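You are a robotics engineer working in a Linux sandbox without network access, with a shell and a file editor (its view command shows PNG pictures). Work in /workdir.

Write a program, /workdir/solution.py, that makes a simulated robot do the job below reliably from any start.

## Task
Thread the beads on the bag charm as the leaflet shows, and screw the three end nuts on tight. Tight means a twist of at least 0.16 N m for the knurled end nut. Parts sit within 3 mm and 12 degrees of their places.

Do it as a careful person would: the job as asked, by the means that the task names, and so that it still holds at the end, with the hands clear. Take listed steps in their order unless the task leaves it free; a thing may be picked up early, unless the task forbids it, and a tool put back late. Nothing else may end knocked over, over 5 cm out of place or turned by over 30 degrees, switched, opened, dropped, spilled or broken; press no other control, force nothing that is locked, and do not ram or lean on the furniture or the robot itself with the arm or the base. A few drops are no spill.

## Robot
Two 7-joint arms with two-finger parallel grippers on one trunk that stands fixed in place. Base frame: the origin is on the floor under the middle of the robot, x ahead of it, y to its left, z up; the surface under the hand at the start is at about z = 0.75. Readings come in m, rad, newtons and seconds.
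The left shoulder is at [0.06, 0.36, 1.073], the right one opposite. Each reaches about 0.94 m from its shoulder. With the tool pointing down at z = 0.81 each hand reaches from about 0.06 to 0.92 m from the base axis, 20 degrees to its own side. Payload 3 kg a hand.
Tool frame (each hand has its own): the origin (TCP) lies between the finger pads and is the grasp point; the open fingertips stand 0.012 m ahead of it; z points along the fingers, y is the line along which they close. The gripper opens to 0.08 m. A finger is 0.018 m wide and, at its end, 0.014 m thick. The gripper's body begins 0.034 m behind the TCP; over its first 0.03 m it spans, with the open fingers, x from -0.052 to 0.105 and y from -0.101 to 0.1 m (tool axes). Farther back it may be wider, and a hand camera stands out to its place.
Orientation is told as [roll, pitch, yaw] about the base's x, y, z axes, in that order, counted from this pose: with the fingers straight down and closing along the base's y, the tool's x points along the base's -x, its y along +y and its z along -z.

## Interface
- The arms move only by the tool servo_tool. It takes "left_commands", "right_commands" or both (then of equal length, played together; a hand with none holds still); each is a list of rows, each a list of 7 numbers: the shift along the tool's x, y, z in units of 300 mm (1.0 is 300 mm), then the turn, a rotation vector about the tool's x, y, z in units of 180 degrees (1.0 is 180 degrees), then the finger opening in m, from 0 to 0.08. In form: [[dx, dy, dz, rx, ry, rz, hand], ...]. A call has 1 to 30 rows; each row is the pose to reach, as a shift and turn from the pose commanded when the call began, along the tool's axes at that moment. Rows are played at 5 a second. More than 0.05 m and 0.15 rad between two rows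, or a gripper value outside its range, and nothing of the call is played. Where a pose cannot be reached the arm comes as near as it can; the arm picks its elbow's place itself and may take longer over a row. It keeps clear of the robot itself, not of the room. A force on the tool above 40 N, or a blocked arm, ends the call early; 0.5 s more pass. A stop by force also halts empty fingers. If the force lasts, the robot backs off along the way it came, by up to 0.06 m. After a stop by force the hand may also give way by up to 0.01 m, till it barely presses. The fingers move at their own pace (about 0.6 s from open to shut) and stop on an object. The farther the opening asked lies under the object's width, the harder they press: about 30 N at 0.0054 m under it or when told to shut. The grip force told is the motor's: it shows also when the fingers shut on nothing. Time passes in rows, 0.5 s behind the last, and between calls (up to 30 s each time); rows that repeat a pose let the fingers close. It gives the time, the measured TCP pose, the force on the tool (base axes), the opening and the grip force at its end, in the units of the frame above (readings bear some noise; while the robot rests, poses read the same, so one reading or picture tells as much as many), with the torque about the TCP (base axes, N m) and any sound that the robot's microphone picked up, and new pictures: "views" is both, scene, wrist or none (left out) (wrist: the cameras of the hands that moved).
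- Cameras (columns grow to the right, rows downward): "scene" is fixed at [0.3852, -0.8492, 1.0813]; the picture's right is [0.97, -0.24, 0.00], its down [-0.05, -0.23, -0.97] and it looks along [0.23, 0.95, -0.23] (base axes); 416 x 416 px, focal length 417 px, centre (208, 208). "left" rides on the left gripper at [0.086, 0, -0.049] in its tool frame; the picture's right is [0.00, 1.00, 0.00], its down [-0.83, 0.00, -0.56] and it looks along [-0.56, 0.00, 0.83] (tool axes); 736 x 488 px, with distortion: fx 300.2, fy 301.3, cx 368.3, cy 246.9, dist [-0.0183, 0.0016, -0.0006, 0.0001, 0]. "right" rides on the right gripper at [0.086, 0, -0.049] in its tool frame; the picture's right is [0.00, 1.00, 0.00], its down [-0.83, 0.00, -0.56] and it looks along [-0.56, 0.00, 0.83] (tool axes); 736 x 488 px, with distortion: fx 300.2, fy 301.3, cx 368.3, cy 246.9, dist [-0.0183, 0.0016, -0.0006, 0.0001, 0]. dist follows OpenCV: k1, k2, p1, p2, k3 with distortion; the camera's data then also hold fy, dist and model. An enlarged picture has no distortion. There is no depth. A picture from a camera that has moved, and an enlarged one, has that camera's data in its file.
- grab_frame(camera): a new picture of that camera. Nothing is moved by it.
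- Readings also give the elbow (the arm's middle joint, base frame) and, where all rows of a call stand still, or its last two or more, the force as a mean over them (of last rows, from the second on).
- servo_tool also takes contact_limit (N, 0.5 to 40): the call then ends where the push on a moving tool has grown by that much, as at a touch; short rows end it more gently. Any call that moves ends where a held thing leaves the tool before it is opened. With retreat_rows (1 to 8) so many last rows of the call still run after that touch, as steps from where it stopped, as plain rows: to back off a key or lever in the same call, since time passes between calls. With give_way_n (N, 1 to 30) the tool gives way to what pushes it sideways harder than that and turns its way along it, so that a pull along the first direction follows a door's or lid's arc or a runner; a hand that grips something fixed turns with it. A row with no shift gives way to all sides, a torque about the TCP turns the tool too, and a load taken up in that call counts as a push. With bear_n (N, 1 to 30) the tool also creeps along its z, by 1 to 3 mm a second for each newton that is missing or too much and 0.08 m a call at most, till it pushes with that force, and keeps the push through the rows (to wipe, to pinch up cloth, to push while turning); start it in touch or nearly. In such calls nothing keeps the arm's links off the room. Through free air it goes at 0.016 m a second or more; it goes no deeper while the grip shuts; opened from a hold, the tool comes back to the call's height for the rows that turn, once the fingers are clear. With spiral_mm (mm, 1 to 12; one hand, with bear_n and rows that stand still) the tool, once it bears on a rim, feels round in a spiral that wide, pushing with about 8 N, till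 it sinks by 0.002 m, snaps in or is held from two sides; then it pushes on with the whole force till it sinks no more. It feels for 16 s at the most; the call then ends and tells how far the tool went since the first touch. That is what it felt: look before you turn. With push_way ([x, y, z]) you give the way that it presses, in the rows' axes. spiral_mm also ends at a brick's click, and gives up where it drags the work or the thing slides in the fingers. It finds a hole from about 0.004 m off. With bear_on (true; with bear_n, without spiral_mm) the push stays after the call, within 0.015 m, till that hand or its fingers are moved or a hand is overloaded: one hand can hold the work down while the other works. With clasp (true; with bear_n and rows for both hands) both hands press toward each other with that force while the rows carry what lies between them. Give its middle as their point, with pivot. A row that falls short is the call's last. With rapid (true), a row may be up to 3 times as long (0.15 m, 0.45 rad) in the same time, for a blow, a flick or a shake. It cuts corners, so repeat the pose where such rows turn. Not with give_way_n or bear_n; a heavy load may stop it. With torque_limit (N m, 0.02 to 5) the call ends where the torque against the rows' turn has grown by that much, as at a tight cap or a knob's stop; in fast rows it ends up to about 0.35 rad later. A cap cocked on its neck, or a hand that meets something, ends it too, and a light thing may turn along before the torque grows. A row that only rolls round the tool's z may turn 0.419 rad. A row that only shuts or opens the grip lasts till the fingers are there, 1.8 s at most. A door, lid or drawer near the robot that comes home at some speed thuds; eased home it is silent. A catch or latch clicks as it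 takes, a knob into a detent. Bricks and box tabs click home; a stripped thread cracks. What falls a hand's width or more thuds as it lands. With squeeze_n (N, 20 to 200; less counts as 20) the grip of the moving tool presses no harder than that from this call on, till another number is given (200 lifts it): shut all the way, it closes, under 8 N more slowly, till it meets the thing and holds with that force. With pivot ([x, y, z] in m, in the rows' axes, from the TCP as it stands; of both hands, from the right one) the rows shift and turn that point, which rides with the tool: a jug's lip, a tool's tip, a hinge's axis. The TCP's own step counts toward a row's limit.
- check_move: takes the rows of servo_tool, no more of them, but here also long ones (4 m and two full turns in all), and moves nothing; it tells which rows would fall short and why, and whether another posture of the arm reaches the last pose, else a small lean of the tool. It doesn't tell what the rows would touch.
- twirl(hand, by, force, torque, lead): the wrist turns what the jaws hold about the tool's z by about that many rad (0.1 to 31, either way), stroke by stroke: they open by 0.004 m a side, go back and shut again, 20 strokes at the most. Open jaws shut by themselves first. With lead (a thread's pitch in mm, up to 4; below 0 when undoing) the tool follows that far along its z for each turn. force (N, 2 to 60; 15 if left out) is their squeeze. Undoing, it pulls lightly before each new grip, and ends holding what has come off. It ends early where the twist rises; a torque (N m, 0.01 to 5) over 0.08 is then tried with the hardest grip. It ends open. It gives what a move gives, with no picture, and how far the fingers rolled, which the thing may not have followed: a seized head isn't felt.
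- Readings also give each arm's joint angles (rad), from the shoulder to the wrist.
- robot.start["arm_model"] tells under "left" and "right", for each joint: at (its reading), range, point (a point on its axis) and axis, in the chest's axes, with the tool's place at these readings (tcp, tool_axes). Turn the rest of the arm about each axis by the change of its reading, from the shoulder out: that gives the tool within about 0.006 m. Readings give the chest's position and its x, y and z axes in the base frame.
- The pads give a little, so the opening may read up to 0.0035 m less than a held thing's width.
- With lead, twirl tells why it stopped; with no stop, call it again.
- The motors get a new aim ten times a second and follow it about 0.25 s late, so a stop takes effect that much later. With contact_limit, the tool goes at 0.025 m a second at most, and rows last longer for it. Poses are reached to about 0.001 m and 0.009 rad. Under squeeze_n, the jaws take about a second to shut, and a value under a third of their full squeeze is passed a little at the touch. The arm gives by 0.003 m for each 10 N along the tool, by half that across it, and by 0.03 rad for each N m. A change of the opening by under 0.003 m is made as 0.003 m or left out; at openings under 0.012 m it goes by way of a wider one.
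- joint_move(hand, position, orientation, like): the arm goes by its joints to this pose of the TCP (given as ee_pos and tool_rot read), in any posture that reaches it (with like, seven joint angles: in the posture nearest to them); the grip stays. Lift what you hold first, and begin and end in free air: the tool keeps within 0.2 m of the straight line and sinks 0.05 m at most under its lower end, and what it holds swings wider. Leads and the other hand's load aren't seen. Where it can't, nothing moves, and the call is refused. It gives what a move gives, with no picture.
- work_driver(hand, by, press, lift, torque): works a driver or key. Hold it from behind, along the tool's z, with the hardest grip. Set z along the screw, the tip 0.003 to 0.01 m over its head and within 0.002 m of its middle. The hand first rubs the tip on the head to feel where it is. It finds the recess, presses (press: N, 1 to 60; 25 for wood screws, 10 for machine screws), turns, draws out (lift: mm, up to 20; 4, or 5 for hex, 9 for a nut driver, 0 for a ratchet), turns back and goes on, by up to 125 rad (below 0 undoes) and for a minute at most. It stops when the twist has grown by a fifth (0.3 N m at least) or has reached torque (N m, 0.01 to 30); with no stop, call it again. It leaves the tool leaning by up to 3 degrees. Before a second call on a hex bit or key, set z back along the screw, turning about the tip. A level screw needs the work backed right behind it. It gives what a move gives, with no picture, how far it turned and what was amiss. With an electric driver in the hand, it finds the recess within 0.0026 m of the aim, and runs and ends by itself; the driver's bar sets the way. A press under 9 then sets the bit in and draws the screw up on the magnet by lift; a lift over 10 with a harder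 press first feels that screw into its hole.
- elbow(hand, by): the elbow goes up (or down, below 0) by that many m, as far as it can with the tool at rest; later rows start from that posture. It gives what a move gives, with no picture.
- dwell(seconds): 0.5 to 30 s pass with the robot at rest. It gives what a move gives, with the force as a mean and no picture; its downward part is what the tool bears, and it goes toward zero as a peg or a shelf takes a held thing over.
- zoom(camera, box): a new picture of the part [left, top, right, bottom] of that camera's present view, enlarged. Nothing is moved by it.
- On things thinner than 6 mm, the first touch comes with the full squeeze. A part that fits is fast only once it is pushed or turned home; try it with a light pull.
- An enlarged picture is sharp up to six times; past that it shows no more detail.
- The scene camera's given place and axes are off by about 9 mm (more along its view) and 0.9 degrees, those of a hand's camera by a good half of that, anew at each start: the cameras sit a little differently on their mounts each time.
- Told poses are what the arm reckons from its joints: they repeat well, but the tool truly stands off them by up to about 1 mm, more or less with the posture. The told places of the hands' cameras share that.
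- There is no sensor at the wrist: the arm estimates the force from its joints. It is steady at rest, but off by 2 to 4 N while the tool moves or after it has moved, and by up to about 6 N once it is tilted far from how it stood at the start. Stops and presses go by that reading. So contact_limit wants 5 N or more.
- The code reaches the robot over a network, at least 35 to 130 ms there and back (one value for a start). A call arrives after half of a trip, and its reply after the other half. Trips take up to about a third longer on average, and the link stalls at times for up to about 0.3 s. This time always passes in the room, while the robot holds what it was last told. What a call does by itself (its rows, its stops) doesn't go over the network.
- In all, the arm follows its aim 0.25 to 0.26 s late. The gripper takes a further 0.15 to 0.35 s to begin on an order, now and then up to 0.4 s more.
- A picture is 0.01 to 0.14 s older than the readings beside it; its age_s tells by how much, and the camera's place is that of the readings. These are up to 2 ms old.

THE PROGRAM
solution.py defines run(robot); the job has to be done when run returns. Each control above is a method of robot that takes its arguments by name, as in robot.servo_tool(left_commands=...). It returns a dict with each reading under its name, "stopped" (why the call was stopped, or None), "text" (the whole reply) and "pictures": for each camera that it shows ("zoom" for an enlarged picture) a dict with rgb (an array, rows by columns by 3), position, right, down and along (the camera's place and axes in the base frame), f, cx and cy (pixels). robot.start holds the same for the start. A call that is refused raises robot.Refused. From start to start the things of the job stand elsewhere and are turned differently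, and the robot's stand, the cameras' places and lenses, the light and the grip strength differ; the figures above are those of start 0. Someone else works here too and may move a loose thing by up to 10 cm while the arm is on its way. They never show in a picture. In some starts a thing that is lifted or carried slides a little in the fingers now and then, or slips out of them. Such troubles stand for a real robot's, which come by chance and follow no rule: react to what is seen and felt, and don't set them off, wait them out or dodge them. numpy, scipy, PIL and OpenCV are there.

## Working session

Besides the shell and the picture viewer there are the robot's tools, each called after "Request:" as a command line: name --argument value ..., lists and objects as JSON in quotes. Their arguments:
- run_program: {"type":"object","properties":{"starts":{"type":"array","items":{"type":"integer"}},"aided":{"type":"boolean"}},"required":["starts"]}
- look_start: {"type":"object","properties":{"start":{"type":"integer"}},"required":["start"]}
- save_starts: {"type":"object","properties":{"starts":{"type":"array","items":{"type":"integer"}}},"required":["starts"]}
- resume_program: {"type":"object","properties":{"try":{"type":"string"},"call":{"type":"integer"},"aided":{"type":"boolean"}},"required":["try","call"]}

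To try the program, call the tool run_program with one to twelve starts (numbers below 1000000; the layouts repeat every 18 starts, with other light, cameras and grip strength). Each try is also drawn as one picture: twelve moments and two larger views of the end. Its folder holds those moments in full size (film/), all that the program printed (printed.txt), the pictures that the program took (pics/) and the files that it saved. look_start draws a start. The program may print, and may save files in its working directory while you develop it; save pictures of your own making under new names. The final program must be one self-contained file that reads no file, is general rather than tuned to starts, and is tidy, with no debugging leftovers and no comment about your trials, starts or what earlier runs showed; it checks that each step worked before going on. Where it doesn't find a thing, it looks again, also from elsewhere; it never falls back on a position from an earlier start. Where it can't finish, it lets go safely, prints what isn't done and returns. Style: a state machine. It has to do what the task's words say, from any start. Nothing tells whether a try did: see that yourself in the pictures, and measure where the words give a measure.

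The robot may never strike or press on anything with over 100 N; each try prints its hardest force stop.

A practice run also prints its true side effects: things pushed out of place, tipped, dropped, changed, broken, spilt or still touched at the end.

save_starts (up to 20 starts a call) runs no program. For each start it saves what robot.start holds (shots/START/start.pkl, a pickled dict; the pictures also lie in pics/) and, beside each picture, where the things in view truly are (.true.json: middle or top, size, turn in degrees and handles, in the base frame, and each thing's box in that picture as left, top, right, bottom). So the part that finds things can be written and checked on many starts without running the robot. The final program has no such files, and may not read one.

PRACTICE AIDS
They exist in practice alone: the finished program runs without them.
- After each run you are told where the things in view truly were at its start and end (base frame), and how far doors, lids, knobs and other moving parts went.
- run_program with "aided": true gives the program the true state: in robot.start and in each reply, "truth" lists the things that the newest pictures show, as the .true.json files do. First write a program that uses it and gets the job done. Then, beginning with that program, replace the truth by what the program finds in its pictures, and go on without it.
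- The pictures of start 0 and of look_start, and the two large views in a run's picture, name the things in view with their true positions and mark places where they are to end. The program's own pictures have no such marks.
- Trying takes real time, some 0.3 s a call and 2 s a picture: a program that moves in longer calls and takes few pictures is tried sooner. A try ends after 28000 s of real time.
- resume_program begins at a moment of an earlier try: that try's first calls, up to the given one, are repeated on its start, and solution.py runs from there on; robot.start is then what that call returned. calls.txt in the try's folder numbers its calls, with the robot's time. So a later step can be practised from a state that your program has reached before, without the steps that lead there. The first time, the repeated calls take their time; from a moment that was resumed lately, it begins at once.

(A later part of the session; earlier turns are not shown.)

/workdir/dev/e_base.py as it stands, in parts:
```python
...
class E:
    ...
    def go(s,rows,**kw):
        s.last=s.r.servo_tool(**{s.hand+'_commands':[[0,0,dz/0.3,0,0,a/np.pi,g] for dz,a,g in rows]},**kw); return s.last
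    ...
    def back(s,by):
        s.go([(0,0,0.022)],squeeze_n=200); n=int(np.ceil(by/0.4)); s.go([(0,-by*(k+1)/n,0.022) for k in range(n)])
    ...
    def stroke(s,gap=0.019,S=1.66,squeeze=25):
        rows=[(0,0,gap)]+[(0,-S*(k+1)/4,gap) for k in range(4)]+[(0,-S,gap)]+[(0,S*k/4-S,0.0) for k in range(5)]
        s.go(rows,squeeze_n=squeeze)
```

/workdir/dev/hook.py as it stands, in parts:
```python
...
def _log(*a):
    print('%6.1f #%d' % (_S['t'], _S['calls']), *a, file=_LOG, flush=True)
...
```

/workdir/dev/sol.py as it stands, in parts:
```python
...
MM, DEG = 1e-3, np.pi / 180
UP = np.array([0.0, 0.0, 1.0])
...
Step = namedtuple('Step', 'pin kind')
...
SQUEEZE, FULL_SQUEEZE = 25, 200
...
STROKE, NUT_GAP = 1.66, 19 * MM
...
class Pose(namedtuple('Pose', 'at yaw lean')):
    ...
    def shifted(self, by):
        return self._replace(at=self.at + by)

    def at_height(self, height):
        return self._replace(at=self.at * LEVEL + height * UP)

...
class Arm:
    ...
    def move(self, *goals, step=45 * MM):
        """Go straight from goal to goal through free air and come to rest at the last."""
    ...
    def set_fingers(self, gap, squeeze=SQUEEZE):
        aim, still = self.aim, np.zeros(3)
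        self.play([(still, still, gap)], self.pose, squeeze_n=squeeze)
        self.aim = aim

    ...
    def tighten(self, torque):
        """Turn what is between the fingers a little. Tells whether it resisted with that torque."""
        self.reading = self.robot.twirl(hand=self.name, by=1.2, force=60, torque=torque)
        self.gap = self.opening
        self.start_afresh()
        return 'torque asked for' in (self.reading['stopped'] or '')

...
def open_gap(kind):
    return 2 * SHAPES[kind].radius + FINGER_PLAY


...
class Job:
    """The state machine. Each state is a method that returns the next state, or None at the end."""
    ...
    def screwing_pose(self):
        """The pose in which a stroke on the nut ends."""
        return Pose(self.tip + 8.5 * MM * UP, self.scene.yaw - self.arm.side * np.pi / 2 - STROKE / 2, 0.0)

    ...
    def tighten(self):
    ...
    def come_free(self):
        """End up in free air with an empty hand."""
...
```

```bash
cd /workdir && cat runs/029_start115/exp.txt | head -30
```

```text
start [0, 0, 0, 0, 0] nut z 0.873 tcp 0.8831 gap 0.0133 t 1162  []
stroke 0 [92, 0, 0, 0, 0] nut z 0.873 tcp 0.8778 gap 0.0136 t 1169  []
stroke 1 [90, 0, 0, 0, 0] nut z 0.873 tcp 0.8776 gap 0.0136 t 1173  []
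stroke 2 [90, 0, 0, 0, 1] nut z 0.872 tcp 0.8777 gap 0.0136 t 1176  []
stroke 3 [91, 0, 0, 0, 0] nut z 0.872 tcp 0.8775 gap 0.0136 t 1180  []
stroke 4 [89, 0, 0, 0, 0] nut z 0.872 tcp 0.8779 gap 0.0136 t 1185  []
stroke 5 [90, 0, 0, 0, 0] nut z 0.872 tcp 0.8775 gap 0.0136 t 1189  []
stroke 6 [90, 0, 0, 0, 0] nut z 0.872 tcp 0.8776 gap 0.0136 t 1193  []
stroke 7 [90, 0, 0, 0, 0] nut z 0.872 tcp 0.8773 gap 0.0136 t 1197  []
stroke 8 [90, -1, 0, 0, -1] nut z 0.871 tcp 0.8778 gap 0.0136 t 1201  []
stroke 9 [90, 0, -1, -1, 0] nut z 0.871 tcp 0.8776 gap 0.0136 t 1205  []
stroke 10 [90, 0, 0, 0, 0] nut z 0.871 tcp 0.8776 gap 0.0136 t 1209  []
stroke 11 [90, -1, 0, 0, 0] nut z 0.871 tcp 0.8774 gap 0.0136 t 1213  []
stroke 12 [90, 0, 0, 1, 1] nut z 0.871 tcp 0.8777 gap 0.0136 t 1217  []
stroke 13 [90, 0, 0, 0, 0] nut z 0.871 tcp 0.8780 gap 0.0136 t 1221  []
stroke 14 [90, 0, 0, -1, 0] nut z 0.87 tcp 0.8776 gap 0.0136 t 1225  []
stroke 15 [90, 0, 0, 0, 0] nut z 0.87 tcp 0.8782 gap 0.0136 t 1230  []
stroke 16 [90, -1, -1, 0, -1] nut z 0.87 tcp 0.8777 gap 0.0136 t 1234  []
stroke 17 [90, 1, 0, 0, 0] nut z 0.87 tcp 0.8774 gap 0.0136 t 1238  []
stroke 18 [90, -2, 0, 0, 0] nut z 0.87 tcp 0.8776 gap 0.0136 t 1242  []
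stroke 19 [90, 1, 0, 0, 0] nut z 0.869 tcp 0.8776 gap 0.0136 t 1246  []
stroke 20 [90, -1, 0, 0, 0] nut z 0.869 tcp 0.8780 gap 0.0136 t 1250  []
stroke 21 [90, 0, 0, -1, 0] nut z 0.869 tcp 0.8777 gap 0.0136 t 1254  []
stroke 22 [80, 1, 0, 1, 0] nut z 0.869 tcp 0.8778 gap 0.0139 t 1258  []
stroke 23 [1, 0, 0, 0, 0] nut z 0.869 tcp 0.8783 gap 0.0139 t 1262  []
stroke 24 [0, 0, 0, 0, 0] nut z 0.869 tcp 0.8781 gap 0.0139 t 1266  []
stroke 25 [0, 0, 0, 0, 0] nut z 0.869 tcp 0.8785 gap 0.0139 t 1270  []
stroke 26 [1, 1, 1, 0, 0] nut z 0.869 tcp 0.8784 gap 0.0139 t 1274  []
stroke 27 [0, 0, 0, 0, 0] nut z 0.869 tcp 0.8784 gap 0.0139 t 1279  []
stroke 28 [0, 0, 0, 0, 0] nut z 0.869 tcp 0.8783 gap 0.0139 t 1283  []
```

```bash
cd /workdir && cat dev/hook.py dev/mk.sh dev/res.py; for f in x_stroke x_tw x_short x_steps; do echo "--- $f"; cat dev/$f.py; done; ls runs | head -80 | tr '\n' ' '
```

```text
# ======== development hook (not part of the final program) ========
import pickle as _pickle, time as _time, traceback as _tb
_RESUME = None; _LOG = None; _REC = []; _S = dict(calls=0, truth=[], t=0.0, known={}, job=None, elbow=[0, 9, 0, 9])
def _log(*a):
    print('%6.1f #%d' % (_S['t'], _S['calls']), *a, file=_LOG, flush=True)
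def _mm(v): return np.round(np.asarray(v) * 1000, 1).tolist()
_K = {0.015: 'gold', 0.017: 'white', 0.018: 'teal', 0.019: 'red'}
def _kind(t):
    return 'nut' if 'nut' in t['name'] else _K.get((t.get('size') or [0])[0]) if 'bead' in t['name'] else None
def _near(c):
    ts = [t for t in _S['truth'] if _kind(t)]
    if not ts: return ''
    t = min(ts, key=lambda t: np.linalg.norm(c - t['centre']))
    return 'TRUE %s tilt %s err %s' % (_kind(t), t.get('tilt'), _mm(c - t['centre']))
class _Proxy:
    def __init__(s, r): s._r = r; s.start = r.start; s.Refused = r.Refused
    def __getattr__(s, name):
        def call(**kw):
            try: r = getattr(s._r, name)(**kw)
            except s._r.Refused as e:
                _S['calls'] += 1; _log('REFUSED', name, e); raise
            _S['calls'] += 1; _S['t'] = r.get('time_s', _S['t'])
            if 'left_elbow' in r:
                e = _S['elbow']; _S['elbow'] = [max(e[0], r['left_elbow'][1]), min(e[1], r['left_elbow'][2]), min(e[2], r['right_elbow'][1]), min(e[3], r['right_elbow'][2])]
                if r['left_elbow'][1] > max(e[0], 0.47): _log('   left elbow', r['left_elbow'], r['left_ee_pos'], r['left_tool_rot'])
            if r.get('truth'): _S['truth'] = r['truth']
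            extra = [l for l in r['text'].split('\n') if not l.startswith(('left', 'right', 'chest', 'time_s', 'stops so'))] if name not in ('zoom', 'grab_frame') else []
            if extra:
                h = kw.get('hand') or [k for k in kw if k.endswith('_commands')][0][:-9]
                _log('   reply', name, r[h + '_ee_pos'], r[h + '_wrist_force'], 'gap', r[h + '_finger_gap'], ' / '.join(extra)[:150])
            return r
        return call
_vi = View.__init__
def _view_init(s, picture, eye, axes): _vi(s, picture, eye, axes); s.call = _S['calls']
View.__init__ = _view_init
def _vrec(v): return dict(call=v.call, eye=v.eye, axes=v.axes, f=v.focal, middle=v.middle)
def _rec(tag, views, **kw): _REC.append(dict(tag=tag, views=[_vrec(v) for v in views], truth=_S['truth'], **kw))
def _wrap(name, after):
    f = globals()[name]
    def g(*a):
        r = f(*a); after(r, *a); return r
    globals()[name] = g
def _part(p): return '%s %s axis %s score %.2f' % ('/'.join(p.kinds), _mm(p.centre), np.round(p.axis, 2).tolist(), p.score)
def _a_pads(r, views, gaps): _log('   pads', _mm(r[0]), _mm(rotation_vector(r[1])), '%.2f' % r[2]); _rec('pads', views, gaps=gaps)
def _a_board(r, views, *a): _log('   board', _mm(r[0]), '%.2f' % r[1]); _rec('board', views, result=r)
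def _a_leaf(r, views, *a): _log('   leaflet', _mm(r[0]), '%.2f' % r[1]); _rec('leaflet', views, result=r)
def _a_meas(r, views, guess):
    _log('   part', _part(r), 'moved', _mm(r.centre - guess.centre), 'bottom %.1f' % (r.bottom * 1000), _near(r.centre)); _rec('part', views, result=tuple(r), guess=tuple(guess))
def _a_tip(r, views, guess, reach):
    bar = [t['centre'] for t in _S['truth'] if t['name'] == 'charm bar']; pin = _S['job'].step.pin
    e = 'TRUE err tool %s' % _mm((r[0] - [bar[0][0], bar[0][1] + 0.035 * pin, PIN_TOPS[pin]]) @ _S['job'].arm.pose.axes) if bar else ''
    if len(views) > 1 or r[1] < 0.55: _log('   tip', len(views), _mm(r[0]), '%.2f' % r[1], e)
    _rec('tip', views, result=r, guess=guess)
def _a_pin(r, view, kind, tip, heights):
    _log('   on pin', _part(r), 'dz %.1f' % ((r.centre[2] - np.mean(heights)) * 1000), _near(r.centre)); _rec('pin', [view], result=tuple(r), tip=tip, heights=heights)
def _a_hand(r, view, arm):
    at, axes = arm.measured()
    _log('   in hand', _part(r), 'expected', _mm(arm.held.centre), np.round(arm.held.axis, 2).tolist(), 'gap', arm.opening, _near(at + axes @ arm.held.centre))
    _rec('hand', [view], result=tuple(r.out_of(at, axes)), expected=tuple(arm.held.out_of(at, axes)), pose=(at, axes))
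def _pose(p): return '%s yaw %.0f lean %.0f' % (_mm(p.at), p.yaw / DEG, p.lean / DEG)
def _a_grasp(r, scene, arms, part, step, failed):
    if _S.get('state') != 'pick': return
    if r is None: _log('   no grasp'); return
    _log('   grasp', r.arm.name, _pose(r.pose), 'direct' if r.direct else 'staged', 'in tool', _mm(part.into(r.pose.at, r.pose.axes).centre),
         'room %.1f' % (1000 * clearance(scene.obstacles(part), r.arm, r.pose.shifted((scene.surface(part) - part.bottom) * UP), open_gap(part.kind), scene.surface(part))), 'stretch %.3f' % r.arm.stretch(r.pose))
def _a_down(r, *a): _log('   set down', r and _pose(r))
for _n, _f in (('fit_pads', _a_pads), ('find_board', _a_board), ('find_leaflet', _a_leaf), ('measure_part', _a_meas), ('find_tip', _a_tip),
               ('find_on_pin', _a_pin), ('find_in_hand', _a_hand), ('plan_grasp', _a_grasp), ('plan_set_down', _a_down)):
    _wrap(_n, _f)
_SNAPS = []
def _snap(j):
    T = lambda p: None if p is None else tuple(p)
    arms = [dict(name=a.name, side=a.side, shoulder=a.shoulder, pose=T(a.pose), aim=a.aim, gap=a.gap, held=T(a.held), size=a.size, correction=a.correction,
                 mount=(a.mount.focal, a.mount.middle, a.mount.eye, a.mount.axes)) for a in j.arms]
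    plain = {k: v for k, v in j.__dict__.items() if isinstance(v, (int, bool)) or k == 'tip'}
    return dict(arms=arms, arm=j.arms.index(j.arm), plain=plain, todo=len(j.todo), mirages=list(j.mirages), part=T(j.part),
                scene=j.scene and (j.scene.board, j.scene.leaflet, [T(p) for p in j.scene.parts]))
def _restore(robot, d, state):
    for a in d['arms']:
        robot.start.setdefault('pictures', {})[a['name']] = dict(rgb=np.zeros((488, 736, 3)), f=a['mount'][0], cx=368, cy=244, position=[0, 0, 0], right=[1, 0, 0], down=[0, 1, 0], along=[0, 0, 1])
    robot.start['chest axes'] = np.eye(3); robot.start['chest position'] = [0, 0, 1.073]
    j = Job(robot)
    for a, e in zip(j.arms, d['arms']):
        a.pose, a.aim, a.gap, a.held, a.correction = Pose(*e['pose']), e['aim'], e['gap'], e['held'] and Part(*e['held']), e['correction']
        a.mount.focal, a.mount.middle, a.mount.eye, a.mount.axes = e['mount']
    j.__dict__.update(d['plain']); j.arm = j.arms[d['arm']]; j.todo = STEPS[len(STEPS) - d['todo']:]; j.mirages = d['mirages']; j.part = d['part'] and Part(*d['part'])
    if d['scene']:
        j.scene = Scene(*d['scene'][:2]); j.scene.parts = [Part(*p) for p in d['scene'][2]]
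        j.part = next((p for p in j.scene.parts if j.part and np.allclose(p.centre, j.part.centre)), j.part)
    if state != 'calibrate': j.calibrate = lambda: getattr(j, state)
    return j
def _state(name):
    f = getattr(Job, name)
    def g(s):
        _S['state'] = name; _SNAPS.append((_S['calls'], name, _snap(s)))
        _log(name.upper(), tuple(s.todo[0]) if s.todo and name in ('choose', 'confirm') else '', s.arm.name if name in ('align',) else '', 'real %.0f' % (_time.time() - _S['t0']) if name == 'choose' else '')
        try: r = f(s)
        except Setback as e: _log('   SETBACK', e); raise
        if name == 'search' and s.scene:
            _log('   found', len(s.scene.parts), ' '.join('%s(%d,%d)%.2f' % ('/'.join(k[0] for k in p.kinds), *(s.scene.to_board(p.centre)[:2] * 1000), p.score) for p in s.scene.parts))
            _REC.append(dict(tag='found', views=[], parts=[tuple(p) for p in s.scene.parts]))
        return r
    setattr(Job, name, g)
for _n in 'calibrate survey locate search choose inspect pick set_down align thread seat screw tighten confirm recover finish give_up'.split(): _state(_n)
_re = Arm.raise_elbow
def _raise(s):
    n, e, p, t = _S['calls'], s.reading[s.name + '_elbow'], s.measured()[0], _S['t']; _re(s)
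    if _S['calls'] > n: _log('   elbow', s.name, e, '->', s.reading[s.name + '_elbow'], 'tool moved', _mm(s.measured()[0] - p), 'took %.1f' % (_S['t'] - t))
Arm.raise_elbow = _raise
_tg = Arm.tighten
def _tighten(s, torque):
    r = _tg(s, torque); _log('   torque', torque, r); return r
Arm.tighten = _tighten
_st = Arm.stroke
def _stroke(s, goal, gap):
    _st(s, goal, gap)
    if _S['job'].strokes == 20: _log('   grip', s.reading[s.name + '_grip_force'], 'gap', s.opening)
Arm.stroke = _stroke
_low = Arm.lower
def _lower(s, height, **kw):
    r = _low(s, height, **kw); at, axes = s.measured()
    if r or not kw: _log('   lower left %.1f' % (r * 1000), 'miss', _mm((at - s.pose.at) @ axes), 'F', s.reading[s.name + '_wrist_force'], 'gap', s.opening)
    return r
Arm.lower = _lower
def run(robot):
    global _LOG
    _LOG = open('log.txt', 'w'); _S['t0'] = _time.time()
    try:
        job = _S['job'] = _restore(_Proxy(robot), *_RESUME[1:]) if _RESUME else Job(_Proxy(robot))
        if _RESUME: _S['calls'] = _RESUME[0]
        globals().get('_prepare', lambda job: None)(job)
        job.run()
    except Exception:
        _log(_tb.format_exc()); print('CRASH', _tb.format_exc()[-600:])
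    _log('END real %.0f' % (_time.time() - _S['t0']))
    _log('ELBOW left y max %.3f  z min %.3f  right y min %.3f z min %.3f' % tuple(_S['elbow']))
    _pickle.dump(_REC, open('rec.pkl', 'wb')); _pickle.dump(_SNAPS, open('snap.pkl', 'wb'))
#!/bin/bash
cd /workdir; cat dev/sol.py dev/hook.py "$@" > solution.py; python3 -c "import ast;ast.parse(open('solution.py').read())"
"""python3 dev/res.py TRY CALL [state] [extra.py]: build solution.py to resume from a snapshot"""
import pickle,sys,base64
t,call=sys.argv[1],int(sys.argv[2]); rest=sys.argv[3:]
extras=[a for a in rest if a.endswith('.py')]; st=[a for a in rest if not a.endswith('.py')]
c,name,d=[x for x in pickle.load(open(f'/workdir/runs/{t}/snap.pkl','rb')) if x[0]==call and (not st or x[1]==st[0])][0]
src=open('/workdir/dev/sol.py').read()+open('/workdir/dev/hook.py').read()
src+="\nimport base64\n_RESUME = _pickle.loads(base64.b64decode(%r))\n"%base64.b64encode(pickle.dumps((c,d,name)))
for e in extras: src+=open(e).read()
open('/workdir/solution.py','w').write(src); print('resume',t,c,name)
--- x_stroke


def run(robot):
    global _LOG
    _LOG = open('log.txt', 'w'); _S['t0'] = _time.time()
    r = robot.start
    _log({k: r[k] for k in r if k.startswith('left') and 'joint' not in k})
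    P = _Proxy(robot)
    if 'left' not in r['pictures']:
        r['pictures'].update(P.grab_frame(camera='left')['pictures'])
    arm = Arm(P, 'left', 1)
    tip = np.array([0.6595, 0.0171, 0.8533])
    arm.pose = Pose(tip, -np.pi / 2 - STROKE / 2, 0); arm.start_afresh()
    def nut():
        arm.look_at(tip, 4)
        t = min([t for t in _S['truth'] if 'nut' in t['name']], key=lambda t: np.linalg.norm(tip - t['centre']))
        return t['centre'], t['yaw'], t['tilt']
    _log(nut())
    gap = 2 * SHAPES['nut'].radius + 4 * MM
    home = Pose(tip + 8.5 * MM * UP, - np.pi / 2 - STROKE / 2, 0.0)
    for left in np.arange(THREAD_LENGTH, 0.1 * MM, -THREAD_PITCH * STROKE / (2 * np.pi))[1:12]:
        arm.stroke(home.shifted(left * UP), gap)
        R = arm.reading
        _log('gap', arm.opening, 'grip', R['left_grip_force'], 'F', R['left_wrist_force'], 'T', R['left_ft_torque'], 'miss', _mm(arm.measured()[0] - arm.pose.at), 'rot', R['left_tool_rot'], nut())
--- x_tw

def _prepare(job):
    def exp():
        arm, pose = job.arm, job.screwing_pose()
        pose = pose._replace(yaw=pose.yaw + 0.9 * STROKE)
        def nut():
            arm.look_at(job.tip, 4)
            t = min([t for t in _S['truth'] if 'nut' in t['name']], key=lambda t: np.linalg.norm(job.tip - t['centre']))
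            return t['centre'], t['yaw']
        def tw(torque, force=60, by=1.2):
            arm.gap = NUT_GAP; arm.move(pose)
            _log('TWIRL', torque, force, by)
            arm.reading = arm.robot.twirl(hand=arm.name, by=by, force=force, torque=torque); arm.gap = arm.opening; arm.start_afresh()
            _log('      ', nut())
        def hold(sq):
            arm.gap = NUT_GAP; arm.move(pose)
            z = np.zeros(3)
            arm.play([(z, z, 0.0)] * 3, arm.pose, squeeze_n=sq)
            _log('HOLD', sq, 'grip', arm.reading[arm.name + '_grip_force'], 'gap', arm.opening, 'T', arm.reading[arm.name + '_ft_torque'])
        _log(nut())
        for t in (0.1, 0.14, 0.17, 0.2): tw(t)
        hold(200); arm.play([(np.zeros(3), np.zeros(3), NUT_GAP)], arm.pose, squeeze_n=200)
        for t in (0.17, 0.2, 0.2, 0.25): tw(t)
    job.calibrate = exp
--- x_short
def _prepare(job):
    global STEPS
    STEPS = STEPS[:3] + [Step(0, 'nut')]
    job.todo = list(STEPS)
--- x_steps

def _prepare(job):
    n = len(job.todo); adv = Job.advance
    def a(s):
        r = adv(s)
        return s.finish if len(s.todo) <= n - 1 else r
    Job.advance = a
002_start1 003_start0 004_start0 005_start12 006_start12 007_start12 008_start12 009_start12 010_start0 010_start10 010_start14 010_start17 010_start6 010_start7 011_start12 012_start12 013_start12 014_start12 015_start12 015_start6 016_start0 016_start1 016_start10 016_start13 016_start14 016_start15 016_start17 016_start3 016_start4 016_start5 016_start7 016_start9 017_start13 018_start13 019_start14 020_start18 020_start20 020_start22 020_start24 020_start26 020_start27 020_start28 020_start29 020_start30 020_start31 020_start32 020_start34 021_start26 022_start36 022_start37 022_start39 022_start41 022_start43 022_start44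 022_start47 022_start48 022_start50 022_start51 022_start52 022_start53 023_start37 024_start44 025_start100 025_start101 025_start102 025_start103 025_start104 025_start105 025_start106 025_start107 025_start108 025_start109 025_start110 025_start111 026_start10807 026_start112 026_start113 026_start114 026_start115 026_start116 
```

```bash
cd /workdir && grep -h "   grip " runs/02[02]_start*/log.txt | awk '{print $4}' | tr '\n' ' '; echo; for d in runs/02[02]_start*; do echo -n "$(basename $d):"; grep -h "   grip " $d/log.txt | awk '{printf "%s ", $4}'; grep -h "   torque" $d/log.txt | awk '{printf "%s%s ", $4, substr($5,1,1)}'; echo; done; grep -h "reply twirl" runs/022_start3[679]/log.txt | cut -c1-260 | head
```

```text
25.6 25.3 26.4 23.2 23.0 22.2 21.3 21.7 19.9 19.8 21.5 
020_start18:
020_start20:
020_start22:
020_start24:
020_start26:
020_start27:
020_start28:
020_start29:
020_start30:
020_start31:
020_start32:
020_start34:
022_start36:
022_start37:
022_start39:25.6 25.3 26.4 0.2F 0.185T 0.2F 0.185F 0.17T 0.2F 0.185F 0.17F 0.17T 
022_start41:
022_start43:23.2 23.0 0.2F 0.185F 0.17F 0.17F 0.165T 0.2F 0.185F 0.17F 0.17F 0.165F 0.165T 0.2F 0.185F 0.17T 
022_start44:22.2 0.2T 0.2F 0.185F 0.17F 0.17F 0.165F 0.165T 
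022_start47:
022_start48:21.3 21.7 0.2T 0.2F 0.185F 0.17F 0.17F 0.165F 0.165T 0.2T 
022_start50:19.9 19.8 0.2T 0.2T 
022_start51:21.5 0.2T 
022_start52:
022_start53:
 546.0 #319    reply twirl [0.6596, -0.0348, 0.8621] [0.2, 0.9, 1.3] gap 0.0231 fingers rolled: 1.204 / strokes: 2
 578.7 #326    reply twirl [0.6593, -0.0344, 0.8624] [1.5, 0.7, 0.0] gap 0.0224 fingers rolled: 0.035 / strokes: 2 / stopped: the twist at the wrist rose to the torque asked for
 783.5 #423    reply twirl [0.6602, 0.0332, 0.8621] [0.9, -1.3, 0.0] gap 0.0231 fingers rolled: 1.204 / strokes: 2
 820.7 #430    reply twirl [0.6595, 0.0339, 0.8616] [0.8, -1.6, -1.7] gap 0.0221 fingers rolled: 1.204 / strokes: 3
 853.2 #437    reply twirl [0.6612, 0.0333, 0.8611] [-1.0, -0.8, 0.1] gap 0.0224 fingers rolled: 0.035 / strokes: 2 / stopped: the twist at the wrist rose to the torque asked for
1003.3 #485    reply twirl [0.659, -0.0003, 0.8786] [1.7, 1.7, 0.0] gap 0.0235 fingers rolled: 1.204 / strokes: 2
1032.4 #492    reply twirl [0.6592, 0.0002, 0.8775] [1.1, 0.3, 0.1] gap 0.0231 fingers rolled: 1.204 / strokes: 2
1069.7 #499    reply twirl [0.6595, 0.0009, 0.8775] [1.2, 1.1, 0.7] gap 0.0221 fingers rolled: 1.204 / strokes: 3
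1102.2 #506    reply twirl [0.6591, 0.0013, 0.8764] [1.6, 0.8, 1.5] gap 0.0224 fingers rolled: 0.035 / strokes: 2 / stopped: the twist at the wrist rose to the torque asked for
```

```bash
cd /workdir && cat > dev/x_bare.py <<'EOF'

def _prepare(job):
    global STEPS
    STEPS = [Step(0, 'nut'), Step(1, 'nut')]
    job.todo = list(STEPS)
    def screw(s):
        arm = s.arm; st = dict(prev=None, total=0)
        def adv(tag):
            ts = [t for t in arm.robot.grab_frame(camera=arm.name)['truth'] if 'nut' in t['name']]
            t = min(ts, key=lambda t: np.linalg.norm(s.tip - t['centre']))
            d = 0 if st['prev'] is None else (st['prev'] - t['yaw'] + 60) % 360 - 60
            st['prev'] = t['yaw']; st['total'] += d
            _log('EXP', tag, 'd', d, 'total', st['total'], 'z', t['centre'][2], 'tcp', arm.reading[arm.name + '_ee_pos'][2], 'gap', arm.opening, 'grip', arm.reading[arm.name + '_grip_force'])
            return d
        adv('start')
        for k in range(40):
            arm.stroke(s.screwing_pose(), NUT_GAP)
            if adv('stroke %d' % k) < 10: break
        for depth, torques in ((0, (0.08, 0.12, 0.16, 0.2)), (3.5, (0.16, 0.2, 0.25)), (7, (0.16, 0.2, 0.25, 0.3))):
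            for torque in torques:
                pose = s.screwing_pose().shifted(-depth * MM * UP)
                arm.set_fingers(open_gap('nut'), FULL_SQUEEZE)
                pose = pose._replace(yaw=pose.yaw + 0.9 * STROKE)
                arm.move(pose.at_height(arm.pose.at[2]), pose, step=8 * MM)
                t0 = _S['t']; r = arm.tighten(torque)
                adv('twirl depth %s torque %s %s took %.1f' % (depth, torque, r, _S['t'] - t0))
        s.come_free()
        return s.advance
    Job.screw = screw
EOF
dev/mk.sh dev/x_bare.py
```

```text
(no output)
```

Request:
run_program --starts '[115,39,48]' --aided true

```text
start 115: the program ran to its end; ended at 656 s after 262 calls; force stops 0; side effects: none; picture: runs/030_start115/film.png
truly, at the start (base frame, m): barrel bead middle [0.741, 0.251, 0.767], turned 121.0 degrees; barrel bead middle [0.854, 0.002, 0.768], turned 94.0 degrees; barrel bead middle [0.606, 0.331, 0.757], turned -89.0 degrees; barrel bead middle [0.761, -0.112, 0.768], turned 133.0 degrees; barrel bead middle [0.751, 0.347, 0.767], turned -24.0 degrees; barrel bead middle [0.837, -0.037, 0.769], turned 80.0 degrees; barrel bead middle [0.703, 0.448, 0.757], turned 171.0 degrees; barrel bead middle [0.864, -0.085, 0.767], turned -81.0 degrees; barrel bead middle [0.889, 0.358, 0.756], turned -91.0 degrees; barrel bead middle [0.622, -0.053, 0.769], turned 81.0 degrees; knurled end nut middle [0.656, 0.271, 0.769], turned 38.0 degrees; knurled end nut middle [0.645, 0.145, 0.769], turned 123.0 degrees; knurled end nut middle [0.663, 0.078, 0.769], turned -136.0 degrees; charm bar middle [0.76, 0.15, 0.817], turned -90.0 degrees; charm work board middle [0.75, 0.15, 0.779], turned -90.0 degrees
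truly, at the end (base frame, m): barrel bead middle [0.741, 0.251, 0.767], turned 121.0 degrees; barrel bead middle [0.854, 0.002, 0.768], turned 94.0 degrees; barrel bead middle [0.606, 0.331, 0.757], turned -89.0 degrees; barrel bead middle [0.761, -0.112, 0.768], turned 133.0 degrees; barrel bead middle [0.837, -0.037, 0.769], turned 80.0 degrees; barrel bead middle [0.864, -0.085, 0.767], turned -81.0 degrees; barrel bead middle [0.889, 0.358, 0.756], turned -91.0 degrees; barrel bead middle [0.622, -0.053, 0.769], turned 81.0 degrees; knurled end nut middle [0.76, 0.185, 0.854], turned 30.0 degrees; knurled end nut middle [0.76, 0.15, 0.869], turned 119.0 degrees; knurled end nut middle [0.663, 0.078, 0.769], turned -136.0 degrees; pink t-shirt middle [0.725, -0.388, 0.776], its own corners (two of the hem, then the upper outer ends) [[0.67, -0.411, 0.756], [0.696, -0.364, 0.752], [0.734, -0.421, 0.751], [0.724, -0.242, 0.757]], the middle of its top edge [0.765, -0.349, 0.752], 20% lying open
All beads are threaded and the end nuts are tight.

start 39: the program ran to its end; ended at 675 s after 262 calls; force stops 0; side effects: none; picture: runs/030_start39/film.png
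truly, at the start (base frame, m): barrel bead middle [0.672, 0.19, 0.767], turned 117.0 degrees; barrel bead middle [0.678, -0.197, 0.768], turned 95.0 degrees; barrel bead middle [0.752, 0.251, 0.769], turned 154.0 degrees; barrel bead middle [0.592, -0.257, 0.768], turned 15.0 degrees; barrel bead middle [0.797, 0.143, 0.757], turned 86.0 degrees; barrel bead middle [0.756, -0.219, 0.769], turned -123.0 degrees; barrel bead middle [0.635, 0.257, 0.769], turned 61.0 degrees; barrel bead middle [0.691, -0.273, 0.767], turned 41.0 degrees; barrel bead middle [0.669, 0.143, 0.768], turned -148.0 degrees; barrel bead middle [0.496, -0.103, 0.757], turned 90.0 degrees; knurled end nut middle [0.568, 0.112, 0.769], turned 12.0 degrees; knurled end nut middle [0.58, 0.0, 0.769], turned -90.0 degrees; knurled end nut middle [0.579, -0.116, 0.769], turned -42.0 degrees; charm bar middle [0.66, 0.0, 0.817], turned -90.0 degrees; charm work board middle [0.65, 0.0, 0.779], turned -90.0 degrees; pink t-shirt middle [0.625, -0.538, 0.776], its own corners (two of the hem, then the upper outer ends) [[0.57, -0.561, 0.756], [0.596, -0.514, 0.752], [0.634, -0.571, 0.751], [0.624, -0.392, 0.757]], the middle of its top edge [0.665, -0.5, 0.752], 20% lying open
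truly, at the end (base frame, m): barrel bead middle [0.672, 0.19, 0.767], turned 117.0 degrees; barrel bead middle [0.678, -0.197, 0.768], turned 95.0 degrees; barrel bead middle [0.752, 0.251, 0.769], turned 154.0 degrees; barrel bead middle [0.592, -0.257, 0.768], turned 15.0 degrees; barrel bead middle [0.797, 0.143, 0.757], turned 86.0 degrees; barrel bead middle [0.756, -0.219, 0.769], turned -123.0 degrees; barrel bead middle [0.635, 0.257, 0.769], turned 61.0 degrees; barrel bead middle [0.691, -0.273, 0.767], turned 41.0 degrees; barrel bead middle [0.669, 0.143, 0.768], turned -148.0 degrees; barrel bead middle [0.496, -0.103, 0.757], turned 90.0 degrees; knurled end nut middle [0.66, 0.035, 0.854], turned 29.0 degrees; knurled end nut middle [0.66, 0.0, 0.869], turned -112.0 degrees; knurled end nut middle [0.579, -0.116, 0.769], turned -42.0 degrees; pink t-shirt middle [0.625, -0.538, 0.776], its own corners (two of the hem, then the upper outer ends) [[0.57, -0.561, 0.756], [0.596, -0.514, 0.752], [0.634, -0.571, 0.751], [0.624, -0.392, 0.757]], the middle of its top edge [0.665, -0.5, 0.752], 20% lying open
All beads are threaded and the end nuts are tight.

start 48: the program ran to its end; ended at 693 s after 263 calls; force stops 0; side effects: none; picture: runs/030_start48/film.png
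truly, at the start (base frame, m): barrel bead middle [0.686, 0.104, 0.767], turned -47.0 degrees; barrel bead middle [0.654, -0.205, 0.768], turned 29.0 degrees; barrel bead middle [0.541, 0.086, 0.769], turned -98.0 degrees; barrel bead middle [0.608, -0.221, 0.768], turned 18.0 degrees; barrel bead middle [0.676, 0.151, 0.767], turned 66.0 degrees; barrel bead middle [0.757, -0.134, 0.769], turned 151.0 degrees; barrel bead middle [0.739, 0.264, 0.769], turned -27.0 degrees; barrel bead middle [0.733, -0.246, 0.767], turned 88.0 degrees; barrel bead middle [0.773, 0.216, 0.768], turned -36.0 degrees; barrel bead middle [0.537, -0.062, 0.769], turned -93.0 degrees; knurled end nut middle [0.583, 0.047, 0.769], turned 77.0 degrees; knurled end nut middle [0.58, 0.0, 0.769], turned -90.0 degrees; knurled end nut middle [0.579, -0.083, 0.769], turned 26.0 degrees; charm bar middle [0.66, 0.0, 0.817], turned -90.0 degrees; charm work board middle [0.65, 0.0, 0.779], turned -90.0 degrees
truly, at the end (base frame, m): barrel bead middle [0.686, 0.104, 0.767], turned -47.0 degrees; barrel bead middle [0.654, -0.205, 0.768], turned 29.0 degrees; barrel bead middle [0.541, 0.086, 0.769], turned -98.0 degrees; barrel bead middle [0.608, -0.221, 0.768], turned 18.0 degrees; barrel bead middle [0.676, 0.151, 0.767], turned 66.0 degrees; barrel bead middle [0.757, -0.134, 0.769], turned 151.0 degrees; barrel bead middle [0.739, 0.264, 0.769], turned -27.0 degrees; barrel bead middle [0.733, -0.246, 0.767], turned 88.0 degrees; barrel bead middle [0.773, 0.216, 0.768], turned -36.0 degrees; barrel bead middle [0.537, -0.062, 0.769], turned -93.0 degrees; knurled end nut middle [0.66, 0.035, 0.854], turned 60.0 degrees; knurled end nut middle [0.66, 0.0, 0.869], turned 32.0 degrees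; knurled end nut middle [0.579, -0.083, 0.769], turned 26.0 degrees; pink t-shirt middle [0.625, -0.538, 0.776], its own corners (two of the hem, then the upper outer ends) [[0.57, -0.561, 0.756], [0.596, -0.514, 0.752], [0.634, -0.571, 0.751], [0.624, -0.392, 0.757]], the middle of its top edge [0.665, -0.5, 0.752], 20% lying open
All beads are threaded and the end nuts are tight.
```

```bash
cd /workdir; for s in 115 39 48; do echo == $s; grep EXP runs/030_start$s/log.txt | grep -vE "stroke ([1-9]|1[0-9]) " | cut -c8-140; done
```

```text
== 115
#51 EXP start d 0 total 0 z 0.873 tcp 0.8833 gap 0.0133 grip 20.8
#53 EXP stroke 0 d 91.0 total 91.0 z 0.873 tcp 0.878 gap 0.0136 grip 21.0
#93 EXP stroke 20 d 90.0 total 1891.0 z 0.87 tcp 0.8781 gap 0.0136 grip 21.0
#95 EXP stroke 21 d 90.0 total 1981.0 z 0.869 tcp 0.8781 gap 0.0136 grip 20.9
#97 EXP stroke 22 d 79.0 total 2060.0 z 0.869 tcp 0.879 gap 0.0139 grip 21.2
#99 EXP stroke 23 d 1.0 total 2061.0 z 0.869 tcp 0.8781 gap 0.0139 grip 21.1
#103 EXP twirl depth 0 torque 0.08 True took 12.4 d 0.0 total 2061.0 z 0.869 tcp 0.879 gap 0.0229 grip 0.0
#107 EXP twirl depth 0 torque 0.12 True took 16.8 d 0.0 total 2061.0 z 0.869 tcp 0.8776 gap 0.0236 grip 0.0
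#111 EXP twirl depth 0 torque 0.16 True took 16.3 d 0.0 total 2061.0 z 0.869 tcp 0.878 gap 0.0236 grip 0.0
#115 EXP twirl depth 0 torque 0.2 False took 9.0 d 0.0 total 2061.0 z 0.869 tcp 0.8781 gap 0.0239 grip 0.1
#119 EXP twirl depth 3.5 torque 0.16 True took 16.2 d 0.0 total 2061.0 z 0.869 tcp 0.8751 gap 0.0236 grip 0.1
#123 EXP twirl depth 3.5 torque 0.2 False took 9.0 d 0.0 total 2061.0 z 0.869 tcp 0.8746 gap 0.0239 grip 0.0
#127 EXP twirl depth 3.5 torque 0.25 False took 7.8 d 0.0 total 2061.0 z 0.869 tcp 0.8745 gap 0.0239 grip 0.1
#131 EXP twirl depth 7 torque 0.16 True took 16.3 d 0.0 total 2061.0 z 0.869 tcp 0.8717 gap 0.0236 grip 0.1
#135 EXP twirl depth 7 torque 0.2 False took 7.8 d 0.0 total 2061.0 z 0.869 tcp 0.8713 gap 0.0239 grip 0.1
#139 EXP twirl depth 7 torque 0.25 False took 7.8 d 0.0 total 2061.0 z 0.869 tcp 0.8712 gap 0.0239 grip 0.1
#143 EXP twirl depth 7 torque 0.3 False took 8.1 d 0.0 total 2061.0 z 0.869 tcp 0.8711 gap 0.0239 grip 0.1
#165 EXP start d 0 total 0 z 0.858 tcp 0.8682 gap 0.0133 grip 20.8
#167 EXP stroke 0 d 92.0 total 92.0 z 0.858 tcp 0.8626 gap 0.0136 grip 21.1
#207 EXP stroke 20 d 90.0 total 1892.0 z 0.854 tcp 0.863 gap 0.0136 grip 21.0
#209 EXP stroke 21 d 90.0 total 1982.0 z 0.854 tcp 0.863 gap 0.0136 grip 20.9
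#211 EXP stroke 22 d 78.0 total 2060.0 z 0.854 tcp 0.8629 gap 0.0139 grip 21.3
#213 EXP stroke 23 d 0.0 total 2060.0 z 0.854 tcp 0.8632 gap 0.0139 grip 21.1
#217 EXP twirl depth 0 torque 0.08 True took 12.4 d 0.0 total 2060.0 z 0.854 tcp 0.863 gap 0.0242 grip 0.1
#221 EXP twirl depth 0 torque 0.12 True took 16.1 d 0.0 total 2060.0 z 0.854 tcp 0.8627 gap 0.0236 grip 0.1
#225 EXP twirl depth 0 torque 0.16 False took 16.3 d 0.0 total 2060.0 z 0.854 tcp 0.8627 gap 0.0239 grip 0.0
#229 EXP twirl depth 0 torque 0.2 False took 7.8 d 0.0 total 2060.0 z 0.854 tcp 0.8633 gap 0.0236 grip 0.0
#233 EXP twirl depth 3.5 torque 0.16 False took 7.8 d 0.0 total 2060.0 z 0.854 tcp 0.8592 gap 0.0239 grip 0.1
#237 EXP twirl depth 3.5 torque 0.2 False took 8.4 d 0.0 total 2060.0 z 0.854 tcp 0.8596 gap 0.0239 grip 0.2
#241 EXP twirl depth 3.5 torque 0.25 False took 7.8 d 0.0 total 2060.0 z 0.854 tcp 0.8594 gap 0.0239 grip 0.1
#245 EXP twirl depth 7 torque 0.16 True took 16.2 d 1.0 total 2061.0 z 0.854 tcp 0.8565 gap 0.0236 grip 0.1
#249 EXP twirl depth 7 torque 0.2 False took 8.4 d 0.0 total 2061.0 z 0.854 tcp 0.8561 gap 0.0239 grip 0.0
#253 EXP twirl depth 7 torque 0.25 False took 7.8 d 0.0 total 2061.0 z 0.854 tcp 0.8558 gap 0.0239 grip 0.0
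#257 EXP twirl depth 7 torque 0.3 False took 7.8 d 0.0 total 2061.0 z 0.854 tcp 0.8558 gap 0.0239 grip 0.1
== 39
#52 EXP start d 0 total 0 z 0.873 tcp 0.8813 gap 0.0136 grip 25.9
#54 EXP stroke 0 d 92.0 total 92.0 z 0.873 tcp 0.8779 gap 0.0136 grip 25.6
#94 EXP stroke 20 d 90.0 total 1892.0 z 0.87 tcp 0.8781 gap 0.0136 grip 26.2
#96 EXP stroke 21 d 91.0 total 1983.0 z 0.869 tcp 0.8784 gap 0.0133 grip 25.9
#98 EXP stroke 22 d 83.0 total 2066.0 z 0.869 tcp 0.8784 gap 0.0133 grip 26.0
#100 EXP stroke 23 d 0.0 total 2066.0 z 0.869 tcp 0.8792 gap 0.0133 grip 25.8
#104 EXP twirl depth 0 torque 0.08 True took 12.3 d 0.0 total 2066.0 z 0.869 tcp 0.8776 gap 0.0228 grip 0.1
#108 EXP twirl depth 0 torque 0.12 True took 12.4 d 0.0 total 2066.0 z 0.869 tcp 0.8784 gap 0.0228 grip 0.1
#112 EXP twirl depth 0 torque 0.16 True took 16.5 d 2.0 total 2068.0 z 0.869 tcp 0.8784 gap 0.0235 grip 0.2
#116 EXP twirl depth 0 torque 0.2 False took 8.4 d -1.0 total 2067.0 z 0.869 tcp 0.8789 gap 0.0228 grip 0.0
#120 EXP twirl depth 3.5 torque 0.16 True took 16.4 d 1.0 total 2068.0 z 0.869 tcp 0.8742 gap 0.0235 grip 0.1
#124 EXP twirl depth 3.5 torque 0.2 False took 8.4 d -1.0 total 2067.0 z 0.869 tcp 0.8754 gap 0.0231 grip 0.0
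#128 EXP twirl depth 3.5 torque 0.25 False took 8.4 d 1.0 total 2068.0 z 0.869 tcp 0.875 gap 0.0231 grip 0.1
#132 EXP twirl depth 7 torque 0.16 True took 16.4 d 0.0 total 2068.0 z 0.869 tcp 0.8713 gap 0.0235 grip 0.0
#136 EXP twirl depth 7 torque 0.2 False took 16.2 d 0.0 total 2068.0 z 0.869 tcp 0.8717 gap 0.0238 grip 0.1
#140 EXP twirl depth 7 torque 0.25 False took 8.4 d 0.0 total 2068.0 z 0.869 tcp 0.871 gap 0.0231 grip 0.0
#144 EXP twirl depth 7 torque 0.3 False took 7.8 d 0.0 total 2068.0 z 0.869 tcp 0.8719 gap 0.0231 grip 0.1
#165 EXP start d 0 total 0 z 0.858 tcp 0.8675 gap 0.0133 grip 25.9
#167 EXP stroke 0 d 94.0 total 94.0 z 0.858 tcp 0.8623 gap 0.0136 grip 26.1
#207 EXP stroke 20 d 89.0 total 1893.0 z 0.854 tcp 0.8628 gap 0.0136 grip 25.7
#209 EXP stroke 21 d 90.0 total 1983.0 z 0.854 tcp 0.8624 gap 0.0136 grip 25.6
#211 EXP stroke 22 d 80.0 total 2063.0 z 0.854 tcp 0.8625 gap 0.0139 grip 25.7
#213 EXP stroke 23 d 0.0 total 2063.0 z 0.854 tcp 0.8627 gap 0.0139 grip 25.5
#217 EXP twirl depth 0 torque 0.08 True took 12.3 d 0.0 total 2063.0 z 0.854 tcp 0.8634 gap 0.0238 grip 0.0
#221 EXP twirl depth 0 torque 0.12 True took 12.5 d 0.0 total 2063.0 z 0.854 tcp 0.8624 gap 0.0231 grip 0.1
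#225 EXP twirl depth 0 torque 0.16 True took 16.3 d 0.0 total 2063.0 z 0.854 tcp 0.8626 gap 0.0235 grip 0.1
#229 EXP twirl depth 0 torque 0.2 True took 16.3 d 0.0 total 2063.0 z 0.854 tcp 0.8623 gap 0.0235 grip 0.1
#233 EXP twirl depth 3.5 torque 0.16 True took 16.2 d 0.0 total 2063.0 z 0.854 tcp 0.8596 gap 0.0235 grip 0.1
#237 EXP twirl depth 3.5 torque 0.2 True took 16.3 d 0.0 total 2063.0 z 0.854 tcp 0.8584 gap 0.0235 grip 0.1
#241 EXP twirl depth 3.5 torque 0.25 False took 9.0 d 0.0 total 2063.0 z 0.854 tcp 0.8597 gap 0.0238 grip 0.0
#245 EXP twirl depth 7 torque 0.16 True took 16.2 d 0.0 total 2063.0 z 0.854 tcp 0.8565 gap 0.0235 grip 0.1
#249 EXP twirl depth 7 torque 0.2 True took 16.4 d 0.0 total 2063.0 z 0.854 tcp 0.8554 gap 0.0238 grip 0.1
#253 EXP twirl depth 7 torque 0.25 False took 8.4 d 0.0 total 2063.0 z 0.854 tcp 0.8555 gap 0.0238 grip 0.1
#257 EXP twirl depth 7 torque 0.3 False took 7.8 d 0.0 total 2063.0 z 0.854 tcp 0.8554 gap 0.0238 grip 0.1
== 48
#54 EXP start d 0 total 0 z 0.873 tcp 0.8814 gap 0.0136 grip 24.6
#56 EXP stroke 0 d 96.0 total 96.0 z 0.873 tcp 0.8772 gap 0.0134 grip 24.3
#96 EXP stroke 20 d 89.0 total 1897.0 z 0.869 tcp 0.8774 gap 0.0134 grip 21.6
#98 EXP stroke 21 d 91.0 total 1988.0 z 0.869 tcp 0.8774 gap 0.0134 grip 21.8
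#100 EXP stroke 22 d 70.0 total 2058.0 z 0.869 tcp 0.8775 gap 0.0142 grip 24.7
#102 EXP stroke 23 d 0.0 total 2058.0 z 0.869 tcp 0.8773 gap 0.0142 grip 22.8
#106 EXP twirl depth 0 torque 0.08 True took 12.4 d -9.0 total 2049.0 z 0.869 tcp 0.8773 gap 0.0237 grip 0.0
#110 EXP twirl depth 0 torque 0.12 True took 13.0 d 1.0 total 2050.0 z 0.869 tcp 0.8774 gap 0.0232 grip 0.1
#114 EXP twirl depth 0 torque 0.16 True took 13.0 d 5.0 total 2055.0 z 0.869 tcp 0.8776 gap 0.0234 grip 0.2
#118 EXP twirl depth 0 torque 0.2 True took 13.7 d 5.0 total 2060.0 z 0.869 tcp 0.8777 gap 0.0234 grip 0.1
#122 EXP twirl depth 3.5 torque 0.16 True took 13.4 d -4.0 total 2056.0 z 0.869 tcp 0.8736 gap 0.0234 grip 0.2
#126 EXP twirl depth 3.5 torque 0.2 True took 13.8 d 5.0 total 2061.0 z 0.869 tcp 0.8737 gap 0.0234 grip 0.0
#130 EXP twirl depth 3.5 torque 0.25 True took 16.2 d 3.0 total 2064.0 z 0.869 tcp 0.8737 gap 0.0234 grip 0.1
#134 EXP twirl depth 7 torque 0.16 True took 12.6 d 0.0 total 2064.0 z 0.869 tcp 0.8706 gap 0.023 grip 0.1
#138 EXP twirl depth 7 torque 0.2 True took 14.2 d 0.0 total 2064.0 z 0.869 tcp 0.8708 gap 0.0234 grip 0.2
#142 EXP twirl depth 7 torque 0.25 True took 14.0 d 0.0 total 2064.0 z 0.869 tcp 0.8708 gap 0.0234 grip 0.0
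#146 EXP twirl depth 7 torque 0.3 True took 16.2 d 0.0 total 2064.0 z 0.869 tcp 0.8705 gap 0.0234 grip 0.1
#168 EXP start d 0 total 0 z 0.858 tcp 0.8669 gap 0.0134 grip 23.5
#170 EXP stroke 0 d 89.0 total 89.0 z 0.858 tcp 0.8616 gap 0.0136 grip 22.7
#210 EXP stroke 20 d 90.0 total 1890.0 z 0.854 tcp 0.862 gap 0.0134 grip 22.9
#212 EXP stroke 21 d 90.0 total 1980.0 z 0.854 tcp 0.862 gap 0.0134 grip 22.0
#214 EXP stroke 22 d 82.0 total 2062.0 z 0.854 tcp 0.8618 gap 0.0138 grip 22.3
#216 EXP stroke 23 d 5.0 total 2067.0 z 0.854 tcp 0.8622 gap 0.0134 grip 23.2
#220 EXP twirl depth 0 torque 0.08 True took 12.3 d 5.0 total 2072.0 z 0.854 tcp 0.8625 gap 0.0222 grip 0.1
#224 EXP twirl depth 0 torque 0.12 True took 12.4 d 1.0 total 2073.0 z 0.854 tcp 0.8625 gap 0.0222 grip 0.0
#228 EXP twirl depth 0 torque 0.16 True took 12.7 d 0.0 total 2073.0 z 0.854 tcp 0.8624 gap 0.0222 grip 0.1
#232 EXP twirl depth 0 torque 0.2 True took 12.5 d 0.0 total 2073.0 z 0.854 tcp 0.862 gap 0.0222 grip 0.0
#236 EXP twirl depth 3.5 torque 0.16 True took 12.5 d 0.0 total 2073.0 z 0.854 tcp 0.8587 gap 0.0222 grip 0.0
#240 EXP twirl depth 3.5 torque 0.2 True took 12.5 d 0.0 total 2073.0 z 0.854 tcp 0.8584 gap 0.0222 grip 0.0
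#244 EXP twirl depth 3.5 torque 0.25 True took 12.5 d 0.0 total 2073.0 z 0.854 tcp 0.8583 gap 0.0224 grip 0.1
#248 EXP twirl depth 7 torque 0.16 True took 12.4 d 0.0 total 2073.0 z 0.854 tcp 0.8556 gap 0.0224 grip 0.1
#252 EXP twirl depth 7 torque 0.2 True took 12.5 d 0.0 total 2073.0 z 0.854 tcp 0.8554 gap 0.0224 grip 0.0
#256 EXP twirl depth 7 torque 0.25 True took 12.5 d 0.0 total 2073.0 z 0.854 tcp 0.8552 gap 0.0224 grip 0.1
#260 EXP twirl depth 7 torque 0.3 True took 12.6 d 0.0 total 2073.0 z 0.854 tcp 0.8549 gap 0.0224 grip 0.1
```

```bash
cd /workdir && cat dev/e_base.py - > solution.py <<'EOF'

def run(robot):
    e=E(robot); h=e.hand; o='right' if h=='left' else 'left'
    e.adv('start '+h)
    r=robot.servo_tool(**{o+'_commands':[[0,0,0,0,0,0,0.0]]*8},squeeze_n=200)
    print('other hand',r[o+'_grip_force'],file=e.out)
    def troll(by,step,lim):
        e.go([(0,0,0.0)],squeeze_n=200); n=int(round(by/step)); y0=e.last[h+'_tool_rot'][2]
        e.go([(0,step*(k+1),0.0) for k in range(n)],torque_limit=lim)
        return (y0-e.last[h+'_tool_rot'][2]+np.pi)%(2*np.pi)-np.pi
    did=1.2
    for step in (0.04,0.1):
      for lim in (0.10,0.14,0.16,0.17,0.18,0.2,0.16,0.17,0.18):
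        e.back(max(did,0.05)); did=troll(1.2,step,lim); e.adv('step %.2f lim %.2f rolled %.2f T %s grip %s'%(step,lim,did,e.last[h+'_ft_torque'],e.last[h+'_grip_force']))
    e.back(did)
    for force in (15,25,60):
      for tq in (0.16,0.17,0.18,0.2):
        y0=e.last[h+'_tool_rot'][2]
        e.last=robot.twirl(hand=h,by=1.2,force=force,torque=tq); e.adv('twirl force %d tq %.2f'%(force,tq))
        did=(y0-e.last[h+'_tool_rot'][2]+np.pi)%(2*np.pi)-np.pi
        if did>0.05: e.back(did)
    print(open('exp.txt').read())
EOF
```

```text
(no output)
```

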